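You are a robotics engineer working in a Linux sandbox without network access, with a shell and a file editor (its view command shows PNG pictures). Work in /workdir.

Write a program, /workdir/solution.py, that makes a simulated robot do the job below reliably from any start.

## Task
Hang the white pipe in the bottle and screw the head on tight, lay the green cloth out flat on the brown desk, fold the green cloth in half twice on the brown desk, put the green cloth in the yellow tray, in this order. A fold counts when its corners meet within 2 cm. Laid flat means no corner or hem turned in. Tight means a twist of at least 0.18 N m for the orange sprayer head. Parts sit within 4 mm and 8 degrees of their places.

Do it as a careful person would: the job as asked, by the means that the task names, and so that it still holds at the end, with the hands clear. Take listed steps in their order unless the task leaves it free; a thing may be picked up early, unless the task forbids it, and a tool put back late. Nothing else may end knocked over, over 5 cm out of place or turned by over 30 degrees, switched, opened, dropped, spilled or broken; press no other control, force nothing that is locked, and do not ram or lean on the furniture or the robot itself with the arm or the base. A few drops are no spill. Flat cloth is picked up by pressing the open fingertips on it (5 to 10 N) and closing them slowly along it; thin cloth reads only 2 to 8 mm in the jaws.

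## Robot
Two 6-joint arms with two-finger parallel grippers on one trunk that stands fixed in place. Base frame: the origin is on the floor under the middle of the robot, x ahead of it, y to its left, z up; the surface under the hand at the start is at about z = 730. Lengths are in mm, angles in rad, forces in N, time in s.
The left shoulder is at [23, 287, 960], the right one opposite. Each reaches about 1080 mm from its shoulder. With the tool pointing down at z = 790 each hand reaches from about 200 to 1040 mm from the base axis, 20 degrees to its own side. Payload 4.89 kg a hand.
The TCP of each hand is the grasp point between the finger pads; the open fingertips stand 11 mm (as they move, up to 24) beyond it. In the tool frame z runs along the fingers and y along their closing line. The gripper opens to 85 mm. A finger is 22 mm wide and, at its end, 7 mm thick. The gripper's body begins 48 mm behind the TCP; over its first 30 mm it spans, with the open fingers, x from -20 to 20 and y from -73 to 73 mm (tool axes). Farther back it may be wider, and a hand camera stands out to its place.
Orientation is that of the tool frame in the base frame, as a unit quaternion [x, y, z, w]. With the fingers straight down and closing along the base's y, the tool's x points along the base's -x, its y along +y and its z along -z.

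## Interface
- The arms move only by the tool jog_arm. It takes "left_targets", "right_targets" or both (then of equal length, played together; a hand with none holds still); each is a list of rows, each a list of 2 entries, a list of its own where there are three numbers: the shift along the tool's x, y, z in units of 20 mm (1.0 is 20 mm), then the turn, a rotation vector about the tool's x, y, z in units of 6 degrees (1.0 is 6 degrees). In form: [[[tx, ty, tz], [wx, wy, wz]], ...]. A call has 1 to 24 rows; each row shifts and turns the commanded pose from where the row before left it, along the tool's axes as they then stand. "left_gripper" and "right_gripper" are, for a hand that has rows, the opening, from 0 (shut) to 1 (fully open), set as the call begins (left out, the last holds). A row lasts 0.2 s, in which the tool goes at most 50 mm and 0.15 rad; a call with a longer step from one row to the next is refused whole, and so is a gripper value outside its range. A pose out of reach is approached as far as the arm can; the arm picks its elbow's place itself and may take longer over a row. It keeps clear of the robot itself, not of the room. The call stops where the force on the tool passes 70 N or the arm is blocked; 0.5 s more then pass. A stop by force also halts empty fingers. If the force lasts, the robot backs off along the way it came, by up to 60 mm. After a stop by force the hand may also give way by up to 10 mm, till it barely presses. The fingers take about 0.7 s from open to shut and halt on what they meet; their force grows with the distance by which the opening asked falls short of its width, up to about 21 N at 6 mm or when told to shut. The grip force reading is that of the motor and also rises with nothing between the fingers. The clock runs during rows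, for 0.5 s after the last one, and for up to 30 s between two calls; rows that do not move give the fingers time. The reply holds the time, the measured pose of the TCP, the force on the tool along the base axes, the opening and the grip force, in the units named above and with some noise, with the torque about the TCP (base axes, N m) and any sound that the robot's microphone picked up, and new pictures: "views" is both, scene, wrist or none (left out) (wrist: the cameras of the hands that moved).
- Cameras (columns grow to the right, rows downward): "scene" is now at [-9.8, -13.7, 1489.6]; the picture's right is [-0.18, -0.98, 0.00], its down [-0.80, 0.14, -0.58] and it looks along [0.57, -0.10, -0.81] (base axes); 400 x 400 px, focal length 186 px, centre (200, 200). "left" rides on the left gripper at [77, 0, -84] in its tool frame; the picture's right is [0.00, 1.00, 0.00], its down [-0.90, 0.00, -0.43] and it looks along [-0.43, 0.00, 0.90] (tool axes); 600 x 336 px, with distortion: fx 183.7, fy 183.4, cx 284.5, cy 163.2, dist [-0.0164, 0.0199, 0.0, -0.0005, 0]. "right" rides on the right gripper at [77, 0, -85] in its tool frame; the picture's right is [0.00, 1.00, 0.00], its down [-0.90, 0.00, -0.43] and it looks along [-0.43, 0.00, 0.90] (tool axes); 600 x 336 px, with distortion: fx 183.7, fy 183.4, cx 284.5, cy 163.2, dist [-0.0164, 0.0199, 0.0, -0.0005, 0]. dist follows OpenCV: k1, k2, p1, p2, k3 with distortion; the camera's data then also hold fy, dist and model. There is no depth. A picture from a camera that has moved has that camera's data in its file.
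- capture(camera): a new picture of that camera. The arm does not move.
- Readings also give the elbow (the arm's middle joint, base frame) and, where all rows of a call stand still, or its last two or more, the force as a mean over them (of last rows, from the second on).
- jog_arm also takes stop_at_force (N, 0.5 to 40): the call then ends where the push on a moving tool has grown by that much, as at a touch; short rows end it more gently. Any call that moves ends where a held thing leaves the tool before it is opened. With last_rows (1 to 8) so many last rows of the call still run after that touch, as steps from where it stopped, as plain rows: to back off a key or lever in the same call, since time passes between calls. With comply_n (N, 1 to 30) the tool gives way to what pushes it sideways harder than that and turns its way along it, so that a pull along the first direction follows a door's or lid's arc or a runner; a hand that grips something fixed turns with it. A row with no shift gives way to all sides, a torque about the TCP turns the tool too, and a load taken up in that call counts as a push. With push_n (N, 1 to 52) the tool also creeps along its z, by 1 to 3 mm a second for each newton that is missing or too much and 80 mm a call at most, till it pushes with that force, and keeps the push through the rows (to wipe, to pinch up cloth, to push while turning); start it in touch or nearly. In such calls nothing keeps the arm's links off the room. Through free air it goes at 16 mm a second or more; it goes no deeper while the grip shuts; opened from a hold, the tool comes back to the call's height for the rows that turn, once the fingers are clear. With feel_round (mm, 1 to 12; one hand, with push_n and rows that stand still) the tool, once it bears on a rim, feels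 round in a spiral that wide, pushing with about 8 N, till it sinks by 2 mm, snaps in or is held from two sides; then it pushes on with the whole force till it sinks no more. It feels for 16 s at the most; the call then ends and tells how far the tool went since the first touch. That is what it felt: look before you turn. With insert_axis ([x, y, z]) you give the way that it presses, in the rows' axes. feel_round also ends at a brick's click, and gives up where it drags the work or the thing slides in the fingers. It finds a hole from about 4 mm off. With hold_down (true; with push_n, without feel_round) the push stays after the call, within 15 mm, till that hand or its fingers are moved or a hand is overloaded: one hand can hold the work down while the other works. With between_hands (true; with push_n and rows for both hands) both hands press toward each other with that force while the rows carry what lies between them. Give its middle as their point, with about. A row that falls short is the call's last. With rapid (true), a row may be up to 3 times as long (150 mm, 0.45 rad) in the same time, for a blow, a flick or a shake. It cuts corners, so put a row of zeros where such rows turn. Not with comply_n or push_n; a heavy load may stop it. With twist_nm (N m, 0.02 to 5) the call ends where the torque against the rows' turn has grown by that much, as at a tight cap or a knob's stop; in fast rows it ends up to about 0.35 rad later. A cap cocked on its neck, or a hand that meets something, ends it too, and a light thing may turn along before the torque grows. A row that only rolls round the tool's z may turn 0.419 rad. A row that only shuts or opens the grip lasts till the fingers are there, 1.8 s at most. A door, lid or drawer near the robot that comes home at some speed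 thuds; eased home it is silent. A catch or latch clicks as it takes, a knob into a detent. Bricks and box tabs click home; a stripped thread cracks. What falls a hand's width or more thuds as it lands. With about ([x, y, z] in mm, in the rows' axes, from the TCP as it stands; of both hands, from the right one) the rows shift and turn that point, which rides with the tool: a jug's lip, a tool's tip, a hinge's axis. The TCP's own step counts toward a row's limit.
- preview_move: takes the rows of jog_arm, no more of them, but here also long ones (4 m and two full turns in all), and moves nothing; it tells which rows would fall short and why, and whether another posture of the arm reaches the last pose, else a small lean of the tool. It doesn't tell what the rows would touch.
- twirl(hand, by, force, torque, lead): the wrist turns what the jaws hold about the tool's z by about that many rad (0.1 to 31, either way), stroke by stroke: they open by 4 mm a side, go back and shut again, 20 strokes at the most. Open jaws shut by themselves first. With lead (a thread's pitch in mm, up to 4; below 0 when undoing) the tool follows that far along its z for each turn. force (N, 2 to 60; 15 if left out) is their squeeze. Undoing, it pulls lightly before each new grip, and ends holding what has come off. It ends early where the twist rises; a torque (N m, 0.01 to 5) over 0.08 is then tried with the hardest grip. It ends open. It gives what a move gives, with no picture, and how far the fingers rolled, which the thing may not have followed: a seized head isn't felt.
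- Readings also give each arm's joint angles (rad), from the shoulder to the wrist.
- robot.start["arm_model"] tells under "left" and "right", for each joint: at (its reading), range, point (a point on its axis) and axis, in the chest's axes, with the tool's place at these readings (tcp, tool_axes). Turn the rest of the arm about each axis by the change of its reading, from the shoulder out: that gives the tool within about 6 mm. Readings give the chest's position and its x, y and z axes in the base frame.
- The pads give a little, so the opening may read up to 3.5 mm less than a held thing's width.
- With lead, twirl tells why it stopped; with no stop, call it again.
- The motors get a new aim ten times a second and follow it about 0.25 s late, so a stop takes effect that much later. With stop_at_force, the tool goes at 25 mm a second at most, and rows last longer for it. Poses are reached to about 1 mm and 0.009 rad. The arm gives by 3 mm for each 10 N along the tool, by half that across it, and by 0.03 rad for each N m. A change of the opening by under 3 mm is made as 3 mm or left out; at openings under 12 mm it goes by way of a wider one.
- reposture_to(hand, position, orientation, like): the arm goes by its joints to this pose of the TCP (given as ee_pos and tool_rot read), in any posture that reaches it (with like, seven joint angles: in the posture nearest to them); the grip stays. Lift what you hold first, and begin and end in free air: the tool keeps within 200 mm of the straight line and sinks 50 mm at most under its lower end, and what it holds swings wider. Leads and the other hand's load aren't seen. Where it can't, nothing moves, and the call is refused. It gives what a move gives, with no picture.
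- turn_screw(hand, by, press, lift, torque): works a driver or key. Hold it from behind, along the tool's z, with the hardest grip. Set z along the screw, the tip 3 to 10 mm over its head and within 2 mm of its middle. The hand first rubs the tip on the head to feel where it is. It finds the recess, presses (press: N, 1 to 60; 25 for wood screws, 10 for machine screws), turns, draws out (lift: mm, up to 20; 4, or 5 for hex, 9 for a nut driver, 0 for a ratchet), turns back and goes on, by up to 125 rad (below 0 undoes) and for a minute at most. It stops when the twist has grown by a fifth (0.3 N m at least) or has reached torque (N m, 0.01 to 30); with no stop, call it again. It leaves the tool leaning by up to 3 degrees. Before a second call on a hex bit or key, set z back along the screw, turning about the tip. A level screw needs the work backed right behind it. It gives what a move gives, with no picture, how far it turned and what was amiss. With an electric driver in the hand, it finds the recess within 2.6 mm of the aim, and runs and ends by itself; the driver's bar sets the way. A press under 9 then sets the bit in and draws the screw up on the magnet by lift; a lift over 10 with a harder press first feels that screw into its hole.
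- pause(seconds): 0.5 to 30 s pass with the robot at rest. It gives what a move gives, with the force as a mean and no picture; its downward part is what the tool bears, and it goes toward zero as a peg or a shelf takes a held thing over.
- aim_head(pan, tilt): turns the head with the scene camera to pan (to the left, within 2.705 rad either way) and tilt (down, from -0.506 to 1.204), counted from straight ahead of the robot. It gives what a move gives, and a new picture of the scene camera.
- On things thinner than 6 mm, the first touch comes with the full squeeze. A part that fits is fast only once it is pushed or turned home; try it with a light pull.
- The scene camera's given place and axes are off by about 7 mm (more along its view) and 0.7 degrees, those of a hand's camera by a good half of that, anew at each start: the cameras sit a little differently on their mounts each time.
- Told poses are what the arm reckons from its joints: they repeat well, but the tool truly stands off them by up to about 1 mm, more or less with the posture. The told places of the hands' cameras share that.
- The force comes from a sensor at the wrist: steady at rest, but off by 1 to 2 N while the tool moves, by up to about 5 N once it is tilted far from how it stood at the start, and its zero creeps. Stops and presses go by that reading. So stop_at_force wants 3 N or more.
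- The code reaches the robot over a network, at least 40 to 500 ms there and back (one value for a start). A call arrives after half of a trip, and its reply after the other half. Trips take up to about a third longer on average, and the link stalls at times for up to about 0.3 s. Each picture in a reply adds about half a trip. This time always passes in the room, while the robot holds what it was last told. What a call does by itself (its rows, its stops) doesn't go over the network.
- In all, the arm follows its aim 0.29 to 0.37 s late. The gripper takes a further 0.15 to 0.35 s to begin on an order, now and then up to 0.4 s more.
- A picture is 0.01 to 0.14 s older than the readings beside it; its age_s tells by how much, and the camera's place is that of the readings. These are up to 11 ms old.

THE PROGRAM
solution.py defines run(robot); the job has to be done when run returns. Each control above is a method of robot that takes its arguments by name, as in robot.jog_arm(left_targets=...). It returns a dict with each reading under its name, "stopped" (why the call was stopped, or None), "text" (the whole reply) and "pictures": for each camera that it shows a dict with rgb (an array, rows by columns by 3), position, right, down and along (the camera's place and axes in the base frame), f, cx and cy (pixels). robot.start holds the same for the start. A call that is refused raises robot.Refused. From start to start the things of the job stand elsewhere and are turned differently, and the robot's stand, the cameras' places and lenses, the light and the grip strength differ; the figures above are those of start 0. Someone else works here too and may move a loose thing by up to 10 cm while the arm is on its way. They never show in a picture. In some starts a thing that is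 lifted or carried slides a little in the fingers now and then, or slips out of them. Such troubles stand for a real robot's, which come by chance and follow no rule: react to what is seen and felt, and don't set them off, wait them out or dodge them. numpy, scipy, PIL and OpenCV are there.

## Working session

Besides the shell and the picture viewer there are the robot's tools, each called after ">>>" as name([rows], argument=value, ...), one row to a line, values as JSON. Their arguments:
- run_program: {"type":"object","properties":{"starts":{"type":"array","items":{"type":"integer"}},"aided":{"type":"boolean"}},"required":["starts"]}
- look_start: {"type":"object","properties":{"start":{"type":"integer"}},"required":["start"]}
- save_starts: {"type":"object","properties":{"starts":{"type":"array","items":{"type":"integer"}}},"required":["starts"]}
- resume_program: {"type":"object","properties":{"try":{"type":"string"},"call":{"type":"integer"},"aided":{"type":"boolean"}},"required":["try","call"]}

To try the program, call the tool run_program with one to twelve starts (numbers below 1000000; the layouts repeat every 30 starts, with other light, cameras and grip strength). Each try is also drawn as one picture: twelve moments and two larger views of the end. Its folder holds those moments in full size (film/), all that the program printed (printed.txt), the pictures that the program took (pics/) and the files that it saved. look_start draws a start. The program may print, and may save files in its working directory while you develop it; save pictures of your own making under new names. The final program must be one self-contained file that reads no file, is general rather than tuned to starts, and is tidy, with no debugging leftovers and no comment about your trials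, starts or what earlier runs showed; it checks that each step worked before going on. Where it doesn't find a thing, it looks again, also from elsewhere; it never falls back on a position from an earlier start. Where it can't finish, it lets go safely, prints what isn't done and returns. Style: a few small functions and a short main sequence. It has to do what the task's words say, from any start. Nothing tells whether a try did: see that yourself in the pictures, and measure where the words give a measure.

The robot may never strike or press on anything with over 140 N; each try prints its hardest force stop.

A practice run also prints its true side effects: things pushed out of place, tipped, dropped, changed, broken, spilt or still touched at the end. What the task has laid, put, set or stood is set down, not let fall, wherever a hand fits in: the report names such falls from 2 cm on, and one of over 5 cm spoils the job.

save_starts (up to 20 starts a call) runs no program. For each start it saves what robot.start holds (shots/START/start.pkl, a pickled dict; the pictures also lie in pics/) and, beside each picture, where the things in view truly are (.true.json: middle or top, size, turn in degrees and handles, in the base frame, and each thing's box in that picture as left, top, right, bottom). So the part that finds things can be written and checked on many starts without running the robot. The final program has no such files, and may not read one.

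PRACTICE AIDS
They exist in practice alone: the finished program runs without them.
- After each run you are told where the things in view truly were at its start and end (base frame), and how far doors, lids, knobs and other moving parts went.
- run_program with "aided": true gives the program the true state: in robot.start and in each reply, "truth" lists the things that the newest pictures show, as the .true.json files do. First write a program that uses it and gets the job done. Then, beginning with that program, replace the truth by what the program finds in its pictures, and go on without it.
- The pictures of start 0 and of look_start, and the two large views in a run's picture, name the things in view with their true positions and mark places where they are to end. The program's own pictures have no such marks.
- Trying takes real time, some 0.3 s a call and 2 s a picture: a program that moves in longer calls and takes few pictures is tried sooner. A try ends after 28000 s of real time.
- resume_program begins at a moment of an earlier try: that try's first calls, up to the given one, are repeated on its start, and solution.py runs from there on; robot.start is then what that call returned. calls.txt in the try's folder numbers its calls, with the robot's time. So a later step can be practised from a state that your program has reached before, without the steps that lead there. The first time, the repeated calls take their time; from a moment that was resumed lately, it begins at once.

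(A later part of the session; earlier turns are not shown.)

```bash
cd /workdir/dev; cat f/d_cloth.py
```

```text
# ---- Handling the cloth

BENCH = at([530, 170], DESK)


def survey(rig, around, height, hand="left"):
    eye = at(np.clip(around[:2], [300, -150], [760, 650]), DESK + height)
    return Cloth(rig.look_from(hand, eye), around)


def find_cloth(rig):
    """The cloth, looked for from one place over the desk after another."""
    rig.park("right")
    for offset in (0, 0), (150, 200), (200, -150), (-150, 200), (-150, -150):
        try:
            cloth = survey(rig, BENCH + at(offset, 0), 440)
        except Trouble:
            continue
        if dist(cloth.middle, BENCH + at(offset, 0)) > 90 or cloth.area < 30000:
            return survey(rig, cloth.middle, 280 if cloth.area < 30000 else 440)
        return cloth
    raise Trouble("the cloth is nowhere to be seen")


def desk_edge(rig):
    """The y of the desk's left edge, as seen from straight above it."""
    y = BENCH[1] + 330
    for x in 2 * [520, 440, 600]:
        seen = find_edge(rig.look_from("left", np.array([x, y, DESK + 300])), [x, y])
        if seen is not None and abs(seen - y) < 20:
            return seen
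        y = y if seen is None else seen
    raise Trouble("the desk's left edge is nowhere to be seen")


def touch_down(rig, spots, opening):
    """Sets the fingertips down at {hand: (point, rotation)}."""
    rig.travel({h: [(at(rig.place(h), max(rig.place(h)[2], 860)), None), (at(p, 860), R), (at(p, TOUCH + 22), R)]
                for h, (p, R) in spots.items()}, grip=opening)
    for hand, (p, R) in spots.items():
        rig.go(hand, at(p, TOUCH - 12), R, step=4, stop_at_force=4)


def drag(rig, spots, by):
    """Slides the cloth along the desk under the shut fingers."""
    touch_down(rig, spots, 0)
    rig.shift(spots, by, step=12, push_n=4)
    rig.shift(spots, 90 * UP)


def press(rig, spots):
    touch_down(rig, spots, 0)
    rig.shift(spots, -3 * UP)
    rig.shift(spots, 60 * UP)


def holding(rig, hands):
    return all(0.4 < rig.width(h) < 20 for h in hands)


def pinch(rig, spots):
    """Pinches up the cloth at {hand: (point, rotation)}; tells whether each hand holds it."""
    touch_down(rig, spots, 50)
    rig.jog({h: [STILL] * 5 for h in spots}, 0, push_n=7)
    rig.shift(spots, 7 * UP, step=4, grip=0)
    log('! p' + ','.join('%.1f' % rig.width(h) for h in spots))  #dbg
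    return holding(rig, spots)


def pinch_corner(rig, hand, corner, k, prefer=np.pi):
    """Pinches a corner with the jaws closing across its side k."""
    along, inward = corner.sides[k], corner.sides[1 - k]
    return pinch(rig, {hand: (corner.place + 16 * along + 20 * inward, across(inward, prefer))})


def hold_up(rig, turns, middle, span):
    """Lifts the cloth with both hands to `middle` and pulls it taut along y, by `span` at most; tells the span."""
    left, right = map(rig.place, HANDS)
    half, centre, swing = min(dist(left, right), span) * 0.47, (left + right) / 2, bearing(left - right)
    routes = {}
    for hand in HANDS:
        raised = centre + (middle - centre) * [0, 0.4, 0.7]
        routes[hand] = [(raised + SIDE[hand] * half * way(swing), None)]
        poses = glide(hand, (at(raised, middle[2]), rig.pose(hand)[1]), (middle, turns[hand]), 3)
        for s, (p, R) in zip((1 / 3, 2 / 3, 1), poses):
            routes[hand].append((p + SIDE[hand] * half * way(swing + s * wrap(np.pi / 2 - swing)), R))
    rig.travel(routes, step=25)
    if not rig.travel({h: [(middle + SIDE[h] * span / 2 * Y, None)] for h in HANDS}, step=3, stop_at_force=3):
        span = dist(*map(rig.place, HANDS)) - 6
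        rig.travel({h: [(middle + SIDE[h] * span / 2 * Y, None)] for h in HANDS})
    return span


def fling(rig, turns, span, length, ahead, end):
    """Holds the cloth up and swings it down along x, so that it lands stretched out behind the hands at `end`."""
    swing = np.array([(-145, 0, 0), (140, 0, -50), (105, 0, -105), (80, 0, -110), (40, 0, -30)])
    swing = swing * [ahead * min(1, length / 220 + 0.1), 0, (length - 5) / 295]
    run = swing[:, 0].sum() * X + 30 * ahead * X
    span = hold_up(rig, turns, at(end - run, TOUCH + length + 30), span)
    ends = {h: at(rig.place(h) + run, TOUCH + 4) for h in HANDS}
    rig.jog({h: [[(step @ rig.pose(h)[1] / 20).tolist(), [0, 0, 0]] for step in swing] for h in HANDS}, rapid=True)
    rig.travel({h: [(p - 8 * ahead * X + 5 * UP, None), (p, None)] for h, p in ends.items()}, step=15)
    log('! S%d' % span)  #dbg
    return span


def clamp(rig, hem, inward, edge):
    """Slips the left jaws round a hem that stands out over the desk's edge and shuts them; tells their width."""
    tip = hem + inward * (edge + 2 + 8 * abs(inward[0]) - hem[1]) / inward[1]
    p, R = tip_pose(at(tip, DESK + 5), tool_down(bearing(-normal(inward)), -1.25 * inward))
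    rig.go("left", p - 50 * inward + 100 * UP, R, grip=54)
    rig.settle("left", p - 50 * inward, R)
    rig.go("left", p, R, step=6, stop_at_force=5)
    return rig.grip("left", 0, 3)


def unclamp(rig):
    rig.travel({"left": [(rig.place("left") + 9 * UP, None)] * 2}, grip=24)
    rig.withdraw("left", 70, step=15)


# ---- Laying it flat

def facing(corner, k=0):
    """1 or -1, by the way round from a corner's side k to its other side."""
    return np.sign(np.cross(corner.sides[k], corner.sides[1 - k])[2])


def take_tip(rig, cloth):
    """Draws out the cloth's far left tip and pinches it; tells the way into the cloth and how that corner faces."""
    tip, inward = cloth.tip(unit([0.4, 1, 0]))
    for depth, reach in (6, 75), (13, 60):
        drag(rig, {"left": (tip + depth * inward, across(inward))}, -reach * inward)
        cloth = survey(rig, tip - reach / 2 * inward, 260)
        tip, inward = cloth.tip(-inward)
        for corner in cloth.corners():
            if corner.fit > 0.55 and dist(corner.place, tip) < 30:
                log('! clean')  #dbg
                pinch_corner(rig, "left", corner, 1)
                return unit(sum(corner.sides)), facing(corner)
        log('! unclean')  #dbg
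    pinch(rig, {"left": (tip + 16 * inward, across(inward))})
    return inward, 0


def trail(rig, R):
    """Lets the cloth hang from the left hand and draws it out along the desk."""
    rig.park("right")
    path = [(-120, 430), (-100, 380), (60, 275), (190, 140), (265, 40)]
    route = [(at(BENCH + [-20, y, 0], TOUCH + z), R) for y, z in path]
    rig.travel({"left": [(at(rig.place("left"), 900), None)] + route}, step=28)


def next_corner(corners, held, face):
    """An open corner that shares a side with the held one, and that side; None if there is none."""
    for corner in corners:
        for k in (0, 1):
            straight = corner.sides[k] @ unit(held - corner.place) > (0.7 if facing(corner) == -face else 0.9)
            if corner.fit > 0.55 and straight and dist(held, corner.place) < SIDES[k] + 5:
                return corner, k


def far_hem(cloth, corners):
    """A place on a straight hem near one of the corners, else on the cloth's right tip: (place, along, inward, face)."""
    best, spot = 17, None
    for corner in corners:
        for k in (0, 1):
            along, inward = corner.sides[k], corner.sides[1 - k]
            u, v = ((cloth.points - corner.place) @ side for side in (along, inward))
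            stray = [v[abs(u - s) < 4].min(initial=99) for s in (52, 70, 88)]
            if np.abs(stray).max() + 5 * k < best:
                best = np.abs(stray).max() + 5 * k
                log('! hk%d/%d' % (k, best - 5 * k))  #dbg
                spot = corner.place + 70 * along + (stray[1] + 15) * inward, along, inward + along / 2, facing(corner, k)
    tip, inward = cloth.tip(-Y)
    return spot or (tip + 45 * inward, normal(inward), inward, 1)


def unfurl(rig, cloth):
    """Opens the crumpled cloth; tells which way it was flung by two corners, or 0 if it did not come to that."""
    inward, face = take_tip(rig, cloth)
    R, trailed = rig.pose("left")[1], False
    for step in range(7):
        if not holding(rig, ["left"]):
            break
        if not trailed:
            trail(rig, turned(R, inward, (0, 2, -2, 0)[step // 2] * X - Y))
        trailed = not trailed
        cloth = survey(rig, BENCH - [20, 40, 0], 330 if trailed else 400, "right")
        held = at(rig.place("left"), DESK)
        corners = [c for c in cloth.corners() if c.fit > 0.5 and dist(c.place, held) > 210]
        if next_corner(corners, held, face):
            corner, k = next_corner(corners, held, face)
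            log('! B%d' % k)  #dbg
            if pinch_corner(rig, "right", corner, k):
                ahead, trailed = facing(corner, k), True
                turns = {"left": turned(R, inward, -Y - ahead * X), "right": turned(rig.pose("right")[1], corner.sides[k], Y)}
                span = fling(rig, turns, SIDES[k] + 10, SIDES[1 - k] - 15, ahead, BENCH + (20 + 190 * ahead) * X)
                if span < SIDES[k] - 25 and holding(rig, ["right"]):
                    return ahead
            rig.let_go(["right"])
        elif trailed:
            spot, along, into, ahead = far_hem(cloth, [c for c in corners if dist(c.place, held) > 280])
            log('! hem')  #dbg
            if dist(spot, held) > 210 and pinch(rig, {"right": (spot, across(along))}):
                turns = {"left": turned(R, inward, -Y), "right": turned(rig.pose("right")[1], into, Y)}
                fling(rig, turns, 380, 245, ahead, BENCH + (20 + 140 * ahead) * X)
            rig.let_go(["right"])
    return 0


def open_side(cloth):
    """The best side with both corners open: (corner for the left hand, for the right, side), or None."""
    best, side = 0, None
    for pair in combinations([c for c in cloth.corners() if c.fit > 0.5], 2):
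        a, b = sorted(pair, key=lambda corner: -corner.place[1])
        chord = unit(b.place - a.place)
        for k in (0, 1):
            straight = min(a.sides[k] @ chord, -b.sides[k] @ chord)
            score = a.fit + b.fit + straight + 0.3 * abs(chord[1])
            if (score > best and straight > 0.8 and -60 < dist(a.place, b.place) - SIDES[k] < 20
                    and a.sides[1 - k] @ b.sides[1 - k] > 0):
                best, side = score, (a, b, k)
    return side


def spread(rig, a, b, k, turn_over):
    """Takes two corners and flings the cloth out; tells which way, or 0 if a hand missed."""
    corners = dict(zip(HANDS, (a, b)))
    if not all(pinch_corner(rig, h, corners[h], k, np.pi - SIDE[h] * 0.5) for h in HANDS):
        return 0
    ahead = facing(b, k) * (-1 if turn_over else 1)
    turns = {h: turned(rig.pose(h)[1], corners[h].sides[k], -SIDE[h] * Y) for h in HANDS}
    fling(rig, turns, SIDES[k] - 34, SIDES[1 - k] - 15, ahead, BENCH + (20 + 190 * ahead) * X)
    return ahead


def tug(rig, box, back):
    """Draws the hem that landed first back a little, which pulls out a pleat."""
    hem = box.middle + (box.depth / 2 - 20) * back
    drag(rig, {h: (hem + SIDE[h] * (box.width / 2 - 35) * box.left, tool_down(np.pi)) for h in HANDS}, 50 * back)


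def lies_flat(cloth, slack):
    short, long = sorted(cloth.box()[3:])
    log('! [%dx%d g%d a%d]' % (*cloth.box()[3:], cloth.gap(), cloth.area / SIDES[0] / SIDES[1] * 100), opened())  #dbg
    return (short > SIDES[0] - 9 - slack and long > SIDES[1] - 9 - slack and cloth.gap() < 17 + slack
            and cloth.area > 0.89 * SIDES[0] * SIDES[1] - 300 * slack)


def end_turns(along):
    """The rotations with which the hands take the two ends of a line that runs towards the left hand."""
    return {h: across(normal(along), np.pi - SIDE[h] * 0.5) for h in HANDS}


def inspect_corners(rig, middle, along):
    """Each hand looks closely at one end of the spread cloth; tells where the corners lie, and how far each is off."""
    outward = np.array([[SIDE[h] * along, s * normal(along)] for h in HANDS for s in (1, -1)])
    ideal = middle + np.array(SIDES[::-1]) / 2 @ outward
    ends = dict(zip(HANDS, ideal.reshape(2, 2, 3).mean(1)))
    rig.travel({h: [(at(ends[h], 880), R)] for h, R in end_turns(along).items()}, grip=85)
    seen = {h: Cloth(rig.look(h), ends[h]).corners() for h in HANDS}
    found = [next((c for c in seen[HANDS[k // 2]] if dist(c.place, p) < 35), Corner(0, p, None)) for k, p in enumerate(ideal)]
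    places, fits = np.array([c.place for c in found]), np.array([c.fit for c in found])
    square = places[[1, 0, 3, 2]] + places[[2, 3, 0, 1]] - places[[3, 2, 1, 0]]
    turned_in = ((square - places) * outward.sum(1)).sum(1) / np.sqrt(2)
    log('! fits', *(fits * 100).astype(int), 'in', *turned_in.round().astype(int), 'sides', *[int(dist(places[a], places[b])) for a, b in ((0, 1), (2, 3), (0, 2), (1, 3))], 'true', *true_sides(places))  #dbg
    return places, fits, turned_in


def smooth_corners(rig, box):
    """Presses the corners down; tells where they lie, or None if one is turned in."""
    along = box.left if box.width > box.depth else box.ahead
    places, fits, turned_in = inspect_corners(rig, box.middle, along)
    if fits.min() < 0.45:
        return None
    for k in (0, 1):
        spots = {h: places[2 * n + k] + 28 * unit(box.middle - places[2 * n + k]) for n, h in enumerate(HANDS)}
        press(rig, {h: (spots[h], R) for h, R in end_turns(along).items()})
    return inspect_corners(rig, box.middle, along)[0]


def lay_flat(rig, edge):
    """Lays the cloth out flat; tells where its corners lie, those for the left hand first."""
    cloth, spreads = find_cloth(rig), 0
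    for attempt in range(10):
        if cloth.tip(Y)[0][1] > edge - 85 and cloth.middle[1] > BENCH[1] + 80 or not 330 < cloth.middle[0] < 760:
            log('! recentre')  #dbg
            drag(rig, {"left": (cloth.tip(unit(BENCH - cloth.middle))[0] / 2 + cloth.middle / 2, tool_down(np.pi))}, at(BENCH - cloth.middle, 0))
            cloth = find_cloth(rig)
        side = open_side(cloth) if cloth.area > 30000 and spreads < 3 else None
        ahead, spreads = (spread(rig, *side, spreads == 1), spreads + 1) if side else (unfurl(rig, cloth), 0)
        rig.let_go(HANDS)
        cloth = find_cloth(rig)
        if ahead and lies_flat(cloth, 22):
            tug(rig, cloth.box(), -ahead * cloth.box().ahead)
            cloth = find_cloth(rig)
        if lies_flat(cloth, 2 * attempt):
            corners = smooth_corners(rig, cloth.box())
            if corners is not None:
                return corners
            cloth = find_cloth(rig)
    raise Trouble("the cloth would not lie flat")


# ---- Folding it

STRIP, STACK = SIDES[0] / 2, SIDES[1] / 2 - 5


def fold_lengthwise(rig, corners, edge):
    """Lifts the cloth by its middle line and lays it down doubled, its left end over the desk's edge."""
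    left, right = corners.reshape(2, 2, 3).mean(1)
    along, turns = unit(left - right), end_turns(left - right)
    if not pinch(rig, {"left": (left - 16 * along, turns["left"]), "right": (right + 16 * along, turns["right"])}):
        raise Trouble("the cloth slipped from a hand")
    turns = {h: turned(R, along, Y) for h, R in turns.items()}
    y = edge + 23 - SIDES[1] / 2
    x = next(x for x in range(620, 0, -10) if reachable("right", at([x, y - 143], TOUCH), turns["right"]))
    fling(rig, turns, SIDES[1] - 32, STRIP - 15, 1, at([x, min(y - 45, 340)], DESK))
    log('! F0', pairs())  #dbg
    rig.shift(HANDS, (edge + 5 - rig.place("left")[1]) * Y, step=10)
    rig.let_go(HANDS, 35)
    rig.park("right")
    strip = survey(rig, at([x - STRIP / 2, y + 30], DESK), 300)
    box = strip.box()
    log('! F1', pairs(), '[%dx%d g%d] over%d' % (box.depth, box.width, strip.gap(), strip.tip(Y)[0][1] - edge), droop(edge))  #dbg
    if not (abs(box.depth - STRIP) < 12 and abs(box.width - SIDES[1]) < 22 and strip.gap() < 24):
        raise Trouble("the first fold came out uneven")
    return strip


def fold_across(rig, strip, edge):
    """Takes the strip's left end and lays it on the right one; tells where the four corners then lie."""
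    _, ahead, left, _, _ = strip.box()
    first, last = (strip.corner_towards(s * left - ahead) for s in (1, -1))
    log('! err', *corner_errors(first, last))  #dbg
    width = clamp(rig, first + STRIP / 2 * ahead, -left, edge)
    log('! w%.1f' % width)  #dbg
    if not 1.6 < width < 4:
        raise Trouble("the strip's end did not come between the jaws")
    p, R = rig.pose("left")
    start = p + FINGERTIP * R[:, 2]
    end = at(start + (SIDES[1] + 4 - 2 * (start - last) @ left) * left, DESK + 14)
    log('! bite%d' % (SIDES[1] - (start - last) @ left))  #dbg
    arc = [tip_pose(start + (end - start) * (1 - np.cos(np.pi * s)) / 2 + 0.375 * dist(start, end) * np.sin(np.pi * s) * UP,
                    turn(1.9 * s * ahead) @ R) for s in np.arange(1, 13) / 12]
    rig.travel({"left": arc}, step=18)
    offs('arc', -left, ahead)  #dbg
    unclamp(rig)
    offs('F2', -left, ahead)  #dbg
    press(rig, {"left": (last + 19 * (ahead + left), across(ahead + left))})
    stack = survey(rig, last + 50 * (ahead + left), 230)
    box = stack.box()
    offs('P', -left, ahead); log('! [%dx%d g%d]' % (box.depth, box.width, stack.gap()), *['%d:%d/%d' % (c.fit * 100, (c.place - last) @ left, (c.place - last) @ ahead) for c in stack.corners()[:2]], 'K%d/%d' % ((stack.corner_towards(-left - ahead) - last) @ left, (stack.corner_towards(-left - ahead) - last) @ ahead))  #dbg
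    if box.depth > STRIP + 18 or box.width > STACK:
        raise Trouble("the second fold came out uneven")
    return stack


# ---- Putting it in the tray

def shove(rig, middle, ahead, pivot, angle, run):
    """Pushes the stack from behind its first fold: clockwise round the pivot by `angle`, then straight on."""
    R = across(normal(ahead), np.pi + angle / 2)
    start = middle - (STRIP / 2 + 23) * ahead
    touch_down(rig, {"left": (start, R)}, 80)
    start = at(start, rig.place("left")[2])
    turns = [turn(-UP * a) for a in np.linspace(0, angle, int(angle / 0.07) + 2)]
    poses = [(start, R)] + [(pivot + Q @ (start + 12 * ahead - pivot), Q @ R) for Q in turns]
    (p, R), ahead = poses[-1], turns[-1] @ ahead
    poses += [(p + s * ahead, R) for s in np.linspace(0, run, int(run / 12) + 2)[1:]]
    rig.jog({"left": to_rows(poses)}, push_n=2)
    rig.shift(["left"], 4 * UP - 8 * ahead)
    rig.shift(["left"], 60 * UP)


def corners_over_edge(rig, stack, edge):
    """Turns the stack until its four corners stand out over the desk's edge; tells where, and the way into it."""
    onward = -X
    for _ in range(5):
        box = stack.box()
        ahead = max((box.ahead, box.left, -box.ahead, -box.left), key=lambda side: side @ onward)
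        corner = stack.corner_towards(ahead + normal(ahead))
        offs('moved', normal(ahead), -ahead); log('! over%d h%.2f' % (corner[1] - edge, bearing(ahead)), *corner_errors(corner))  #dbg
        if corner[1] > edge + 23:
            return corner, -unit(ahead + normal(ahead))
        middle = corner - STACK / 2 * normal(ahead) + (((stack.points - corner) @ ahead).min() + STRIP / 2) * ahead
        angle, pivot = max(wrap(bearing(ahead) - 1.05), 0), middle - 90 * normal(ahead)
        corner, onward = pivot + turn(-UP * angle) @ (corner - pivot), turn(-UP * angle) @ ahead
        run = max((edge + 31 - corner[1]) / onward[1], 0)
        log('! run%d' % run)  #dbg
        shove(rig, middle, ahead, pivot, angle, run)
        stack = survey(rig, corner + run * onward - 30 * Y, 230)
    raise Trouble("the folded cloth would not slide")


def landing(tray):
    """The left hand's way down into the tray, its camera turned away from the bottle."""
    u, v = (side * np.sign(side @ (tray.neck - tray.place)) for side in (way(tray.heading), normal(way(tray.heading))))
    middle = tray.place - 32 * u - 3 * v
    for slant in sorted(np.arange(-0.5, 0.5, 0.02), key=abs):
        back, heading = turn(UP * slant) @ unit(v - u), bearing(-u - v) + slant
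        poses = [tip_pose(at(middle + s * back, FLOOR + z), tool_down(heading, -lean * back))
                 for s, z, lean in ((50, 420, 0), (128, 300, 0), (128, 192, 0), (-68, 16, 0.35))]
        rolls = [posture("left", *pose).roll for pose in poses]
        if max(np.abs(rolls)) < 3 and np.ptp(rolls) < 2:
            log('! slant%.2f' % slant)  #dbg
            return poses
    raise Trouble("the tray is out of reach")


def put_in_tray(rig, stack, tray, edge):
    tray.look()
    tray.slide([500, -60])
    rig.go("right", [380, -400, 1100], tool_down(np.pi))
    corner, inward = corners_over_edge(rig, stack, edge)
    width = clamp(rig, corner, inward, edge)
    log('! w%.1f' % width)  #dbg
    if not 2 < width < 8:
        raise Trouble("the folded cloth did not come between the jaws")
    p, heading = rig.place("left"), bearing(-normal(inward))
    rise = [(at(p + s * inward, TOUCH + z), tool_down(heading, -lean * inward))
            for s, z, lean in ((15, 50, 0.6), (120, 170, 0), (160, 230, 0), (160, 420, 0))]
    over, *down = landing(tray)
    rig.travel({"left": rise + [over]}, step=22)
    rig.look('left'); offs('air', X, Y)  #dbg
    if not holding(rig, ["left"]):
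        raise Trouble("the folded cloth slipped out")
    rig.travel({"left": down}, step=12)
    offs('down', X, Y)  #dbg
    unclamp(rig)
    rig.go("left", at(rig.place("left"), ABOVE + 30))
    rig.look_from('left', at(tray.place, 1080)); offs('T', X, Y); in_tray()  #dbg
    rig.park("left")
```

```bash
cd /workdir/dev; cat f/b_see.py
```

```text
# ---- Seeing

class View:
    """A picture and the geometry of its camera."""

    def __init__(self, picture, shift=0.0):
        self.rgb = np.asarray(picture["rgb"])
        self.eye = np.array(picture["position"], float) + shift
        self.axes = np.array([picture["right"], picture["down"], picture["along"]], float)
        self.focal = np.array([picture["f"], picture.get("fy", picture["f"])])
        self.centre = np.array([picture["cx"], picture["cy"]])
        self.lens = np.array(picture.get("dist", np.zeros(5)), float)
        self.clear = np.ones(self.rgb.shape[:2], np.float32)

    def pixels(self, points):
        c = (np.asarray(points, float) - self.eye) @ self.axes.T
        depth = np.maximum(c[..., 2], 1e-3)
        x, y = c[..., 0] / depth, c[..., 1] / depth
        k1, k2, p1, p2, k3 = self.lens
        r2 = np.minimum(x * x + y * y, 5.0)
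        gain = 1 + r2 * (k1 + r2 * (k2 + r2 * k3))
        x, y = x * gain + 2 * p1 * x * y + p2 * (r2 + 2 * x * x), y * gain + p1 * (r2 + 2 * y * y) + 2 * p2 * x * y
        return np.stack([x, y], -1) * self.focal + self.centre

    def hide(self, points):
        cv2.fillConvexPoly(self.clear, cv2.convexHull(self.pixels(points).astype(np.int32)), 0)

    def sample(self, points, image):
        uv = np.clip(self.pixels(points), -1e4, 1e4).astype(np.float32)
        return cv2.remap(image, uv[..., 0], uv[..., 1], cv2.INTER_LINEAR)


class Plan:
    """A level square of the room as a view shows it from above; rows run along x, columns along y."""

    def __init__(self, view, centre, half, z, pitch):
        self.origin, self.pitch = at(centre, z) - [half, half, 0], pitch
        n = int(2 * half / pitch) + 1
        self.points = self.place(np.indices((n, n)).transpose(1, 2, 0))
        self.rgb = view.sample(self.points, view.rgb).astype(np.float32)
        self.seen = view.sample(self.points, view.clear) > 0.99

    def place(self, cells):
        cells = np.asarray(cells, float)
        return self.origin + np.concatenate([cells, 0 * cells[..., :1]], -1) * self.pitch

    def read(self, image, points):
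        cells = (np.asarray(points)[..., :2] - self.origin[:2]) / self.pitch
        return ndimage.map_coordinates(image, np.moveaxis(cells, -1, 0), order=1, output=np.float32)


def smooth(image, sigma):
    return cv2.GaussianBlur(np.asarray(image, np.float32), (0, 0), sigma)


def closed(mask, radius):
    disc = cv2.getStructuringElement(cv2.MORPH_ELLIPSE, (2 * radius + 1,) * 2)
    return cv2.morphologyEx(mask.astype(np.uint8), cv2.MORPH_CLOSE, disc)


def biggest(mask):
    labels, _ = ndimage.label(mask)
    return labels == 1 + np.argmax(np.bincount(labels.ravel(), minlength=2)[1:])


def tint(rgb, a, b):
    """How much one colour channel outweighs another."""
    rgb = np.asarray(rgb, np.float32) + 12
    return np.log(rgb[..., a] / rgb[..., b])


def climb(score, start, steps, rounds):
    """The parameters near `start` with the best score; `score` rates many rows of parameters at once."""
    best, steps = np.array(start, float), np.array(steps, float)
    for _ in range(rounds):
        trials = best + lattice(*[np.arange(-3, 4)] * len(best)) * steps
        scores = score(trials)
        best, steps = trials[np.argmax(scores)], steps / 2.5
    return best, float(scores.max())


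def placed(shape, poses):
    """The flat points of `shape` moved by each of the poses (x, y, angle)."""
    c, s = np.cos(poses[:, 2:3]), np.sin(poses[:, 2:3])
    u, v = np.transpose(shape)
    return np.stack([poses[:, :1] + c * u - s * v, poses[:, 1:2] + s * u + c * v], -1)


def gripper_parts(opening):
    """Corner points of both fingers and the palm (tool frame)."""
    y, tip = opening / 2, FINGERTIP - 14 * (opening / 85) ** 3
    outline = (y - 2, tip), (y + 11, tip), (y + 40, tip - 52), (80, -62), (y - 4, -45)
    finger = np.array([[x, a, z] for x in (-14, 14) for a, z in outline])
    return finger, finger * [1, -1, 1], lattice([-38, 38], [-45, 45], [-55, -70])


def pad_outline(margin):
    """Points along the edges of both open finger pads, `margin` outside them (tool frame)."""
    x, y, z = 11 + margin, 42.5 - margin, 7.5 + margin
    edges = [([x, 44, z], [x, 47.5, z]), ([9, y, z], [-9, y, z]), ([-x, y, 5], [-x, y, -19])]
    half = np.vstack([np.linspace(a, b, 10) for a, b in edges])
    return np.vstack([half, half * [1, -1, 1]])


def camera_error(view, p, R):
    """How far a hand's camera sits off its told place (tool frame), from where the open fingers show."""
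    light = np.log(smooth(view.rgb.mean(2), 0.6) + 8)

    def contrast(shifts, margin=0.7, cap=2.0):
        outer, inner = (view.sample(p + (pad_outline(m) - shifts[:, None]) @ R.T, light) for m in (margin, -margin))
        return np.minimum(outer - inner, cap).mean(1)

    trials = lattice(np.arange(-11, 12), np.arange(-11, 12), np.arange(-18, 19, 1.5))
    return climb(contrast, trials[np.argmax(contrast(trials, 1.2, 0.5))], [0.5, 0.5, 0.8], 4)[0]


# ---- Finding the tray and the parts

FLOOR, RIM, NECK = DESK + 4, DESK + 53, DESK + 154
TRAY = (270.0, 226.0)
Thing = namedtuple("Thing", "fit place heading")


def blobs(plan, image, size, count):
    """The places where an image is brightest against its surroundings."""
    image = smooth(image, size) - smooth(image, 3 * size)
    cells = np.argwhere((image == ndimage.maximum_filter(image, 7)) & plan.seen)
    return plan.place(cells[np.argsort(-image[tuple(cells.T)])[:count]])


def match(plan, image, seeds, edges, step):
    """Fits edges (u0, v0, u1, v1) and their mirror images, each brighter by `step` on its left, round a seed."""
    ends = np.array(edges + [(u1, -v1, u0, -v0) for u0, v0, u1, v1 in edges], float).reshape(-1, 2, 2)
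    points = np.vstack([np.linspace(a, b, 8) for a, b in ends])
    left = np.repeat([unit(b - a)[::-1] * [-1, 1] for a, b in ends], 8, 0)

    def contrasts(poses, gaps=(2.5, -5), cap=step):
        inner, outer = (plan.read(image, placed(points + gap * left, poses)) for gap in gaps)
        return np.clip((inner - outer) / cap, -1, 1).reshape(len(poses), len(ends), 8).mean(2)

    def fit(poses):
        each = contrasts(poses)
        return (each.mean(1) + each.min(1)) / 2

    trials = [lattice([x], [y], np.arange(0, 2 * np.pi, 0.025)) for x, y, _ in seeds]
    starts = np.array([poses[np.argmax(contrasts(poses).mean(1))] for poses in trials])
    starts = starts[np.argsort(-contrasts(starts).mean(1))[:8]]
    pose, best = max((climb(fit, start, [2, 2, 0.03], 2) for start in starts), key=lambda result: result[1])
    pose, _ = climb(lambda poses: contrasts(poses, (2, -2), 9 * step).mean(1), pose, [1, 1, 0.015], 3)
    return Thing(best, at(pose, DESK), pose[2])


def yellow_patch(plan):
    return plan.points[biggest(closed((smooth(tint(plan.rgb, 0, 2), 0.7) > 0.8) & plan.seen, 3))]


def find_tray(view, around):
    """The tray's middle and the way along its longer side."""
    patch = yellow_patch(Plan(view, around, 340, RIM, 2.0))
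    if len(patch) < 500:
        return Thing(0, at(around, DESK), 0)
    middle, sides, degrees = cv2.minAreaRect(patch[:, :2].astype(np.float32))
    fit = 1 - dist(sorted(sides, reverse=True), TRAY) / 40
    return Thing(fit, at(middle, DESK), np.radians(degrees + 90 * (sides[1] > sides[0])))


def find_pipe(view, around):
    """The pipe's flange and the way from there to its short end."""
    plan = Plan(view, around, 260, FLOOR + 10, 1.0)
    pale = smooth(tint(plan.rgb, 2, 0) + 0.5 * np.log(plan.rgb[..., 2] + 12), 0.8)
    edges = [(-135, -2.5, -80, -2.5), (-75, -2.5, -20, -2.5), (-7, -9, 2, -9), (6, -6, 12, -6), (15.5, -4, 15.5, 0)]
    fit, place, heading = match(plan, pale, blobs(plan, pale, 5, 60), edges, 0.8)
    parallax = 8 * (view.eye - place) @ way(heading) / (view.eye[2] - plan.origin[2])
    return Thing(fit, place + parallax * way(heading), heading)


def find_head(view, around):
    """The axis of the head's collar and the way its nozzle points."""
    plan = Plan(view, around, 230, FLOOR + 60, 1.0)
    r, g, b = np.moveaxis(smooth(plan.rgb, 0.7) + 10, -1, 0)
    red = np.clip((r - g - 0.48 * (r - b)) / r / 0.15, 0, 1)
    white = np.clip(1 - (g - b) / r / 0.5, 0, 1) * (1 - red) - red
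    edges = [(-58, -9, -36, -9), (-32, -9, -12, -9), (-7, -4, -7, 0), (3, -6.5, -3, -6.5)]
    nozzle = match(plan, white, blobs(plan, red, 4, 10), edges, 0.5)
    return nozzle._replace(place=nozzle.place - 42 * way(nozzle.heading))


def find_bottle(view, around):
    """The bottle's axis, from the pale ring under its neck."""
    plan = Plan(view, around, 230, NECK - 30, 1.0)
    light = np.log(smooth(plan.rgb[..., 2], 0.7) + 12)
    grey = np.clip(1 - abs(smooth(tint(plan.rgb, 0, 2), 1)) / 0.5, 0, 1) * plan.seen
    circle = np.array([way(a)[:2] for a in np.arange(0, 2 * np.pi, np.pi / 16)])

    def ring(places, inner=14.5, outer=19.5, cap=0.3):
        pale, dark, plain = (plan.read(image, places[:, None, :2] + radius * circle)
                             for image, radius in ((light, inner), (light, outer), (grey, inner)))
        return np.minimum((pale - dark) / cap, np.minimum(3 * plain, 1)).mean(1)

    trials = plan.points[::2, ::2].reshape(-1, 3)
    start = trials[np.argmax(ring(trials))]
    place, _ = climb(lambda places: ring(places, 15.5, 18.5, 0.6), start[:2], [0.8, 0.8], 2)
    return Thing(ring(start[None])[0], at(place, DESK), 0)


def pipe_direction(view, p, R, top, down):
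    """The way that the held pipe points (tool frame), from a view of its side; None if it does not show."""
    pale = smooth(tint(view.rgb, 2, 0) + np.log(view.rgb[..., 2] + 12.0), 0.6)
    poses = lattice(np.arange(-7, 7.5), [0], np.arctan2(down[2], down[0]) + np.arange(-0.5, 0.5, 0.008))
    poses[:, :2] = top[::2] + poses[:, :1] * [down[2], -down[0]]
    tube, left, right = (view.sample(p + placed(lattice(np.arange(40, 150, 4), [v]), poses) @ R.T[::2], pale)
                         for v in (0, 6, -6))
    ridge = np.clip(abs(2 * tube - left - right) - abs(left - right), 0, 0.3).mean(1)
    angle = poses[np.argmax(ridge), 2]
    log('! pd%d/%.1f' % (ridge.max() * 100, np.degrees(wrap(angle - np.arctan2(down[2], down[0])))))  #dbg
    return np.array([np.cos(angle), 0, np.sin(angle)]) if ridge.max() > 0.12 else None


# ---- Finding the cloth

SIDES = (276.0, 314.0)
Corner = namedtuple("Corner", "fit place sides")
Box = namedtuple("Box", "middle ahead left depth width")


def find_edge(view, around):
    """The y where the brown of the desk ends on the left; None if that does not show."""
    plan = Plan(view, around, 200, DESK, 1.0)
    brown = smooth(tint(plan.rgb, 0, 2), 1.5)
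    step = (np.clip(brown[:, :-6] - brown[:, 6:], -0.3, 0.3) * (plan.seen[:, :-6] & plan.seen[:, 6:])).mean(0)
    return plan.origin[1] + 3 + np.argmax(step) if step.max() > 0.04 else None


class Cloth:
    """The cloth as one view shows it: the desk points that it covers, and those of its corners that lie open."""

    def __init__(self, view, around):
        self.plan = plan = Plan(view, around, 330, DESK + 2, 2.0)
        rgb = smooth(plan.rgb, 0.5) + 4
        green, blue = np.log(rgb[..., 1] / rgb[..., 0]), np.log(rgb[..., 2] / rgb[..., 0])
        plain = plan.seen & (green < np.median(green[plan.seen]))
        green, blue = green - np.median(green[plain]), blue - np.median(blue[plain])
        green = (green - 0.6 * np.maximum(smooth(blue, 1), 0)) * plan.seen
        strong = smooth(green, 1.5) > 0.15
        if strong.sum() < 150:
            raise Trouble("lost sight of the cloth")
        self.green = green / np.percentile(green[strong], 80)
        self.mask = self.outline()
        self.points = plan.place(np.argwhere(self.mask))
        self.middle = self.points.mean(0)
        self.area = len(self.points) * plan.pitch ** 2
        self.hull = cv2.convexHull(self.points[:, :2].astype(np.float32))

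    def outline(self):
        """The green patches near the largest one, and the pale band between them."""
        labels, n = ndimage.label(closed(smooth(self.green, 0.7) > 0.3, 3))
        weight = ndimage.sum(self.green > 0.6, labels, np.arange(1, n + 1))
        near = np.unique(labels[ndimage.distance_transform_edt(labels != 1 + np.argmax(weight)) < 42])
        return closed(np.isin(labels, [k for k in near if k and weight[k - 1] > 15]), 36)

    def corner_fit(self, poses, mirror):
        """How well the plaid fits a corner at each pose, the angle being that of the short side."""
        inside = lattice(np.arange(2, 48, 3.0), np.arange(2, 50, 3.0))
        rim = np.array([p for a in range(-8, 45, 6) for b in (-5, -11) for p in ((a, b), (b, a))])
        u, v = inside.T
        plaid = 0.7 * np.cos(2 * np.pi * (u - 15.5) / 16.3) * (u > 6) - np.cos(2 * np.pi * (v - 1.5) / 13.5)
        cloth, desk = (self.plan.read(self.green, placed(s * [1, mirror], poses)) for s in (inside, rim))
        cloth -= cloth.mean(1, keepdims=True)
        likeness = cloth @ unit(plaid - plaid.mean()) / (np.linalg.norm(cloth, axis=1) + 1e-6)
        return likeness - 2 * np.maximum(desk - 0.1, 0).mean(1)

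    def corners(self):
        """The open corners, best first, each with the ways along its short and its long side."""
        found = []
        edge = max(cv2.findContours(self.mask, cv2.RETR_EXTERNAL, cv2.CHAIN_APPROX_NONE)[0], key=len)
        for point in self.plan.place(cv2.approxPolyDP(edge, 4, True)[:, 0, ::-1]):
            near = self.points[np.linalg.norm(self.points - point, axis=1) < 35]
            for mirror in (1, -1) if len(near) <= 420 else ():
                angle = bearing(near.mean(0) - point) - mirror * np.pi / 4
                trials = [*point[:2], angle] + lattice(*[np.arange(-12, 13, 3)] * 2, np.arange(-0.5, 0.55, 0.125))
                start = trials[np.argmax(self.corner_fit(trials, mirror))]
                pose, fit = climb(lambda poses: self.corner_fit(poses, mirror), start, [0.8, 0.8, 0.03], 1)
                corner = Corner(fit, at(pose, DESK), (way(pose[2]), way(pose[2] + mirror * np.pi / 2)))
                beside = corner.place + 15 * corner.sides[0] - 25 * corner.sides[1]
                if fit > 0.3 and cv2.pointPolygonTest(self.hull, tuple(beside[:2].tolist()), False) <= 0:
                    found.append(corner)
        found.sort(key=lambda corner: -corner.fit)
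        return [c for k, c in enumerate(found) if all(dist(c.place, better.place) > 35 for better in found[:k])]

    def tip(self, direction):
        """The outermost point of the cloth in a direction, and the way from there into the cloth."""
        reach = self.points @ direction
        tip = self.points[reach > reach.max() - 2].mean(0)
        return tip, unit(self.points[np.linalg.norm(self.points - tip, axis=1) < 45].mean(0) - tip)

    def corner_towards(self, direction):
        return self.tip(unit(direction))[0] + 6 * unit(direction)

    def box(self):
        """The smallest rectangle round the cloth."""
        centre, (depth, width), degrees = cv2.minAreaRect(self.hull)
        ahead = way(np.radians(degrees))
        if abs(ahead[0]) < abs(ahead[1]):
            ahead, depth, width = normal(ahead), width, depth
        ahead = ahead * np.sign(ahead[0])
        return Box(at(centre, DESK), ahead, normal(ahead), depth, width)

    def gap(self):
        """How far the cloth stays from a corner of its box, at worst."""
        return max(np.linalg.norm(self.points[:, :2] - p, axis=1).min() for p in cv2.boxPoints(cv2.minAreaRect(self.hull)))
```

```bash
cd /workdir/dev; cat f/e_main.py; cat f/z_dbg.py; cat mkf.sh; cat rep.py
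```

```text
# ---- The job

def clear_hands(rig):
    """Sets down what a hand still holds, and parks both."""
    for hand in HANDS:
        if holding(rig, [hand]):
            rig.go(hand, at(rig.place(hand), TOUCH + 10), step=10, stop_at_force=4)
        if rig.place(hand)[2] < ABOVE:
            rig.grip(hand, 50)
            rig.withdraw(hand, 50)
            rig.go(hand, at(rig.place(hand), ABOVE))
    for hand in HANDS:
        rig.park(hand)


def put_away_cloth(rig, tray):
    """Lays the cloth flat, folds it and puts it in the tray, beginning anew if a step goes wrong."""
    edge = desk_edge(rig)
    log('! edge', edge - true_edge())  #dbg
    for attempts_left in (2, 1, 0):
        try:
            corners = lay_flat(rig, edge)
            log('! |')  #dbg
            stack = fold_across(rig, fold_lengthwise(rig, corners, edge), edge)
            return put_in_tray(rig, stack, tray, edge)
        except Trouble as trouble:
            log('! AGAIN', trouble)  #dbg
            attempts_left = ONCE  #dbg
            if not attempts_left:
                raise
            clear_hands(rig)
            tray.slide([tray.place[0], -275])


def run(robot):
    robot = Spy(robot)  #dbg
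    rig = Rig(robot)
    robot.rig = rig  #dbg
    tray, step = None, "finding the tray"
    try:
        rig.park("left")
        tray = Tray(rig)
        tray.slide([np.clip(510 + (tray.place - tray.neck)[0], 485, 560), -275])
        step = "hanging the pipe"
        hang_pipe(rig, tray)
        step = "screwing the head on"
        screw_head(rig, tray)
        step = "folding the cloth and putting it in the tray"
        log('! t%d\n! /' % rig.now['t'])  #dbg
        put_away_cloth(rig, tray)
    except (Trouble, robot.Refused) as trouble:
        print(f"Not done from {step} on: {trouble}")
        log('! TROUBLE', trouble)  #dbg
    clear_hands(rig)
    try:
        if tray:
            tray.look()
            tray.slide()
    except (Trouble, robot.Refused) as trouble:
        print(f"The tray is not back in its place: {trouble}")
    clear_hands(rig)
    offs('END', X, Y); log('! t%d' % rig.now['t'])  #dbg


import pickle, os, sys, time, traceback
G = {}
def things(r):
    return {x['name']: x for x in r.get('truth') or []}
def fmt(x):
    if isinstance(x, np.ndarray): return str(np.round(x, 1).tolist())
    if isinstance(x, (float, np.floating)): return '%.2f' % x
    return str(x)
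def log(*a):
    with open('log.txt', 'a') as f: print(*[fmt(x) for x in a], file=f)
def extra(r):
    return [l[:200] for l in r['text'].split('\n') if not l.startswith(('left_', 'right_', 'chest', 'head pan', 't:', 'right joints', 'left joints', 'stops so far'))]
def truth_line(r):
    T = things(r); out = []
    for k in ('small bottle', 'suction pipe', 'orange sprayer head', 'yellow tray'):
        if k in T: out.append('%s %s y%d t%d' % (k.split()[-1], [int(v) for v in T[k]['centre']], T[k]['yaw'], T[k]['tilt']))
    c = T.get('green cloth')
    if c: out.append('cloth %s %.2f top %d' % ([[int(v) for v in p] for p in c['own_corners']], c['lies_open'], c['top_z']))
    return out
class Spy:
    def __init__(s, robot):
        s.r = robot; s.start = robot.start; s.Refused = robot.Refused; s.n = 0; s.seen = {}; s.last = robot.start; s.truth = things(robot.start); G['spy'] = s
    def __getattr__(s, name):
        def call(**kw):
            r = getattr(s.r, name)(**kw); s.n += 1
            f = sys._getframe(1); who = []
            while f is not None:
                if f.f_code.co_filename.endswith('solution.py') and f.f_code.co_name not in ('jog', 'travel', 'go', 'shift', 'run', 'look', 'look_from', 'main', '<listcomp>', '<dictcomp>', '<genexpr>'): who.append(f.f_code.co_name)
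                f = f.f_back
            who = '<'.join(who[:3])
            s.truth.update(things(r))
            if name == 'capture':
                cam = kw['camera']
                pickle.dump(dict(pic=r['pictures'][cam], truth=things(r), who=who, cam=cam, shift=s.rig.camera_shift[cam], now={k: v for k, v in s.last.items() if k.startswith(('left_', 'right_'))}), open('c%03d.pkl' % s.n, 'wb'))
                log('#%d' % s.n, 'capture', cam, who)
            elif 't' in r and 'left_ee_pos' in r:
                s.last = r
                hs = [h for h in HANDS if h + '_targets' in kw or kw.get('hand') == h]
                log('#%d' % s.n, 't%.0f' % r['t'], who, {k: round(v, 2) for k, v in kw.items() if not k.endswith('_targets')} or '', *['%s %s F%s Tz%.2f w%.1f g%.0f' % (h[0], r[h + '_ee_pos'], [round(v) for v in r[h + '_ft_force']], r[h + '_torque'][2], r[h + '_width'], r[h + '_grasp_force']) for h in hs], *extra(r))
            else: log('#%d' % s.n, name, who, r['text'][:300].replace('\n', ' | '))
            new = [l for l in truth_line(r) if s.seen.get(l.split()[0]) != l]
            for l in new: s.seen[l.split()[0]] = l
            if new: log('      =', *new)
            return r
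        return call
def safe(f):
    def g(*a):
        try: return f(*a)
        except KeyError: return ''
    return g
def TK(): return np.array(G['spy'].truth['green cloth']['own_corners'], float)
@safe
def pairs():
    K = TK(); return '/'.join(str(v) for v in sorted(int(dist(K[i], K[j])) for i, j in combinations(range(4), 2))[:2])
@safe
def opened(): return 'o%d' % (100 * G['spy'].truth['green cloth']['lies_open'])
@safe
def true_sides(places):
    K = TK(); K = [K[np.argmin(np.linalg.norm(K - p, axis=1))] for p in places]
    return [int(dist(K[a], K[b])) for a, b in ((0, 1), (2, 3), (0, 2), (1, 3), (0, 3), (1, 2))] + ['z'] + [int(k[2] - 730) for k in K]
@safe
def corner_errors(*ps):
    K = TK(); return ['%d,%d' % tuple((p - K[np.linalg.norm(K - p, axis=1) < 40].mean(0))[:2]) if (np.linalg.norm(K - p, axis=1) < 40).any() else '?' for p in ps]
@safe
def offs(tag, f, side):
    K = TK(); m = K.mean(0); worst = max(dist(K[i], K[j]) for i, j in combinations(range(4), 2))
    log('!', tag, 'max%d' % worst, *(['%d/%d/%d' % ((k - m) @ f, (k - m) @ side, k[2] - 730) for k in K] if tag in ('arc', 'F2', 'P', 'T') else []), 't%d' % (G['spy'].truth['green cloth']['top_z'] - 730))
ONCE = 0
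@safe
def droop(edge):
    K = TK(); return ' '.join('%d/%d' % (k[1] - edge, k[2] - 730) for k in K if k[1] > edge - 60)
def true_edge():
    t = G['spy'].truth.get('brown desk'); return t['top'][1] + 600 if t else 0
@safe
def in_tray():
    T = G['spy'].truth; t = T['yellow tray']; R = turn(-UP * np.radians(t['yaw']))
    log('! in', *['%d,%d,%d' % tuple(R @ (np.array(q) - at(t['centre'], 734))) for q in T['green cloth']['corners']])
def tell(rig, find, thing):
    kind = find.__name__[5:]; T = rig.robot.truth
    t = T.get({'tray': 'yellow tray', 'pipe': 'suction pipe', 'head': 'orange sprayer head', 'bottle': 'small bottle'}[kind])
    if not t: return log('! %s%d' % (kind[0], thing.fit * 100))
    c, a = at(t['centre'], DESK), np.radians(t['yaw'])
    if kind == 'pipe': c = c + 62.5 * way(thing.heading)
    if kind == 'head': c = c + 14.5 * way(a)
    log('! %s%d/%.0f' % (kind[0], thing.fit * 100, dist(c, thing.place)))
#!/bin/bash
# mkf.sh [final | extra dev file]: builds ../solution.py
cd /workdir/dev/f
if [ "$1" = final ]; then cat a_rig.py b_see.py c_bottle.py d_cloth.py e_main.py | grep -v '#dbg' > /workdir/solution.py
else cat a_rig.py b_see.py c_bottle.py d_cloth.py e_main.py z_dbg.py $1 > /workdir/solution.py; fi
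python3 -m py_compile /workdir/solution.py && wc -l /workdir/solution.py
def rep(path, *pairs):
    path = '/workdir/dev/f/' + path; s = open(path).read()
    for a, b in zip(pairs[::2], pairs[1::2]):
        assert s.count(a) == 1, (s.count(a), a)
        s = s.replace(a, b)
    open(path, 'w').write(s)
```

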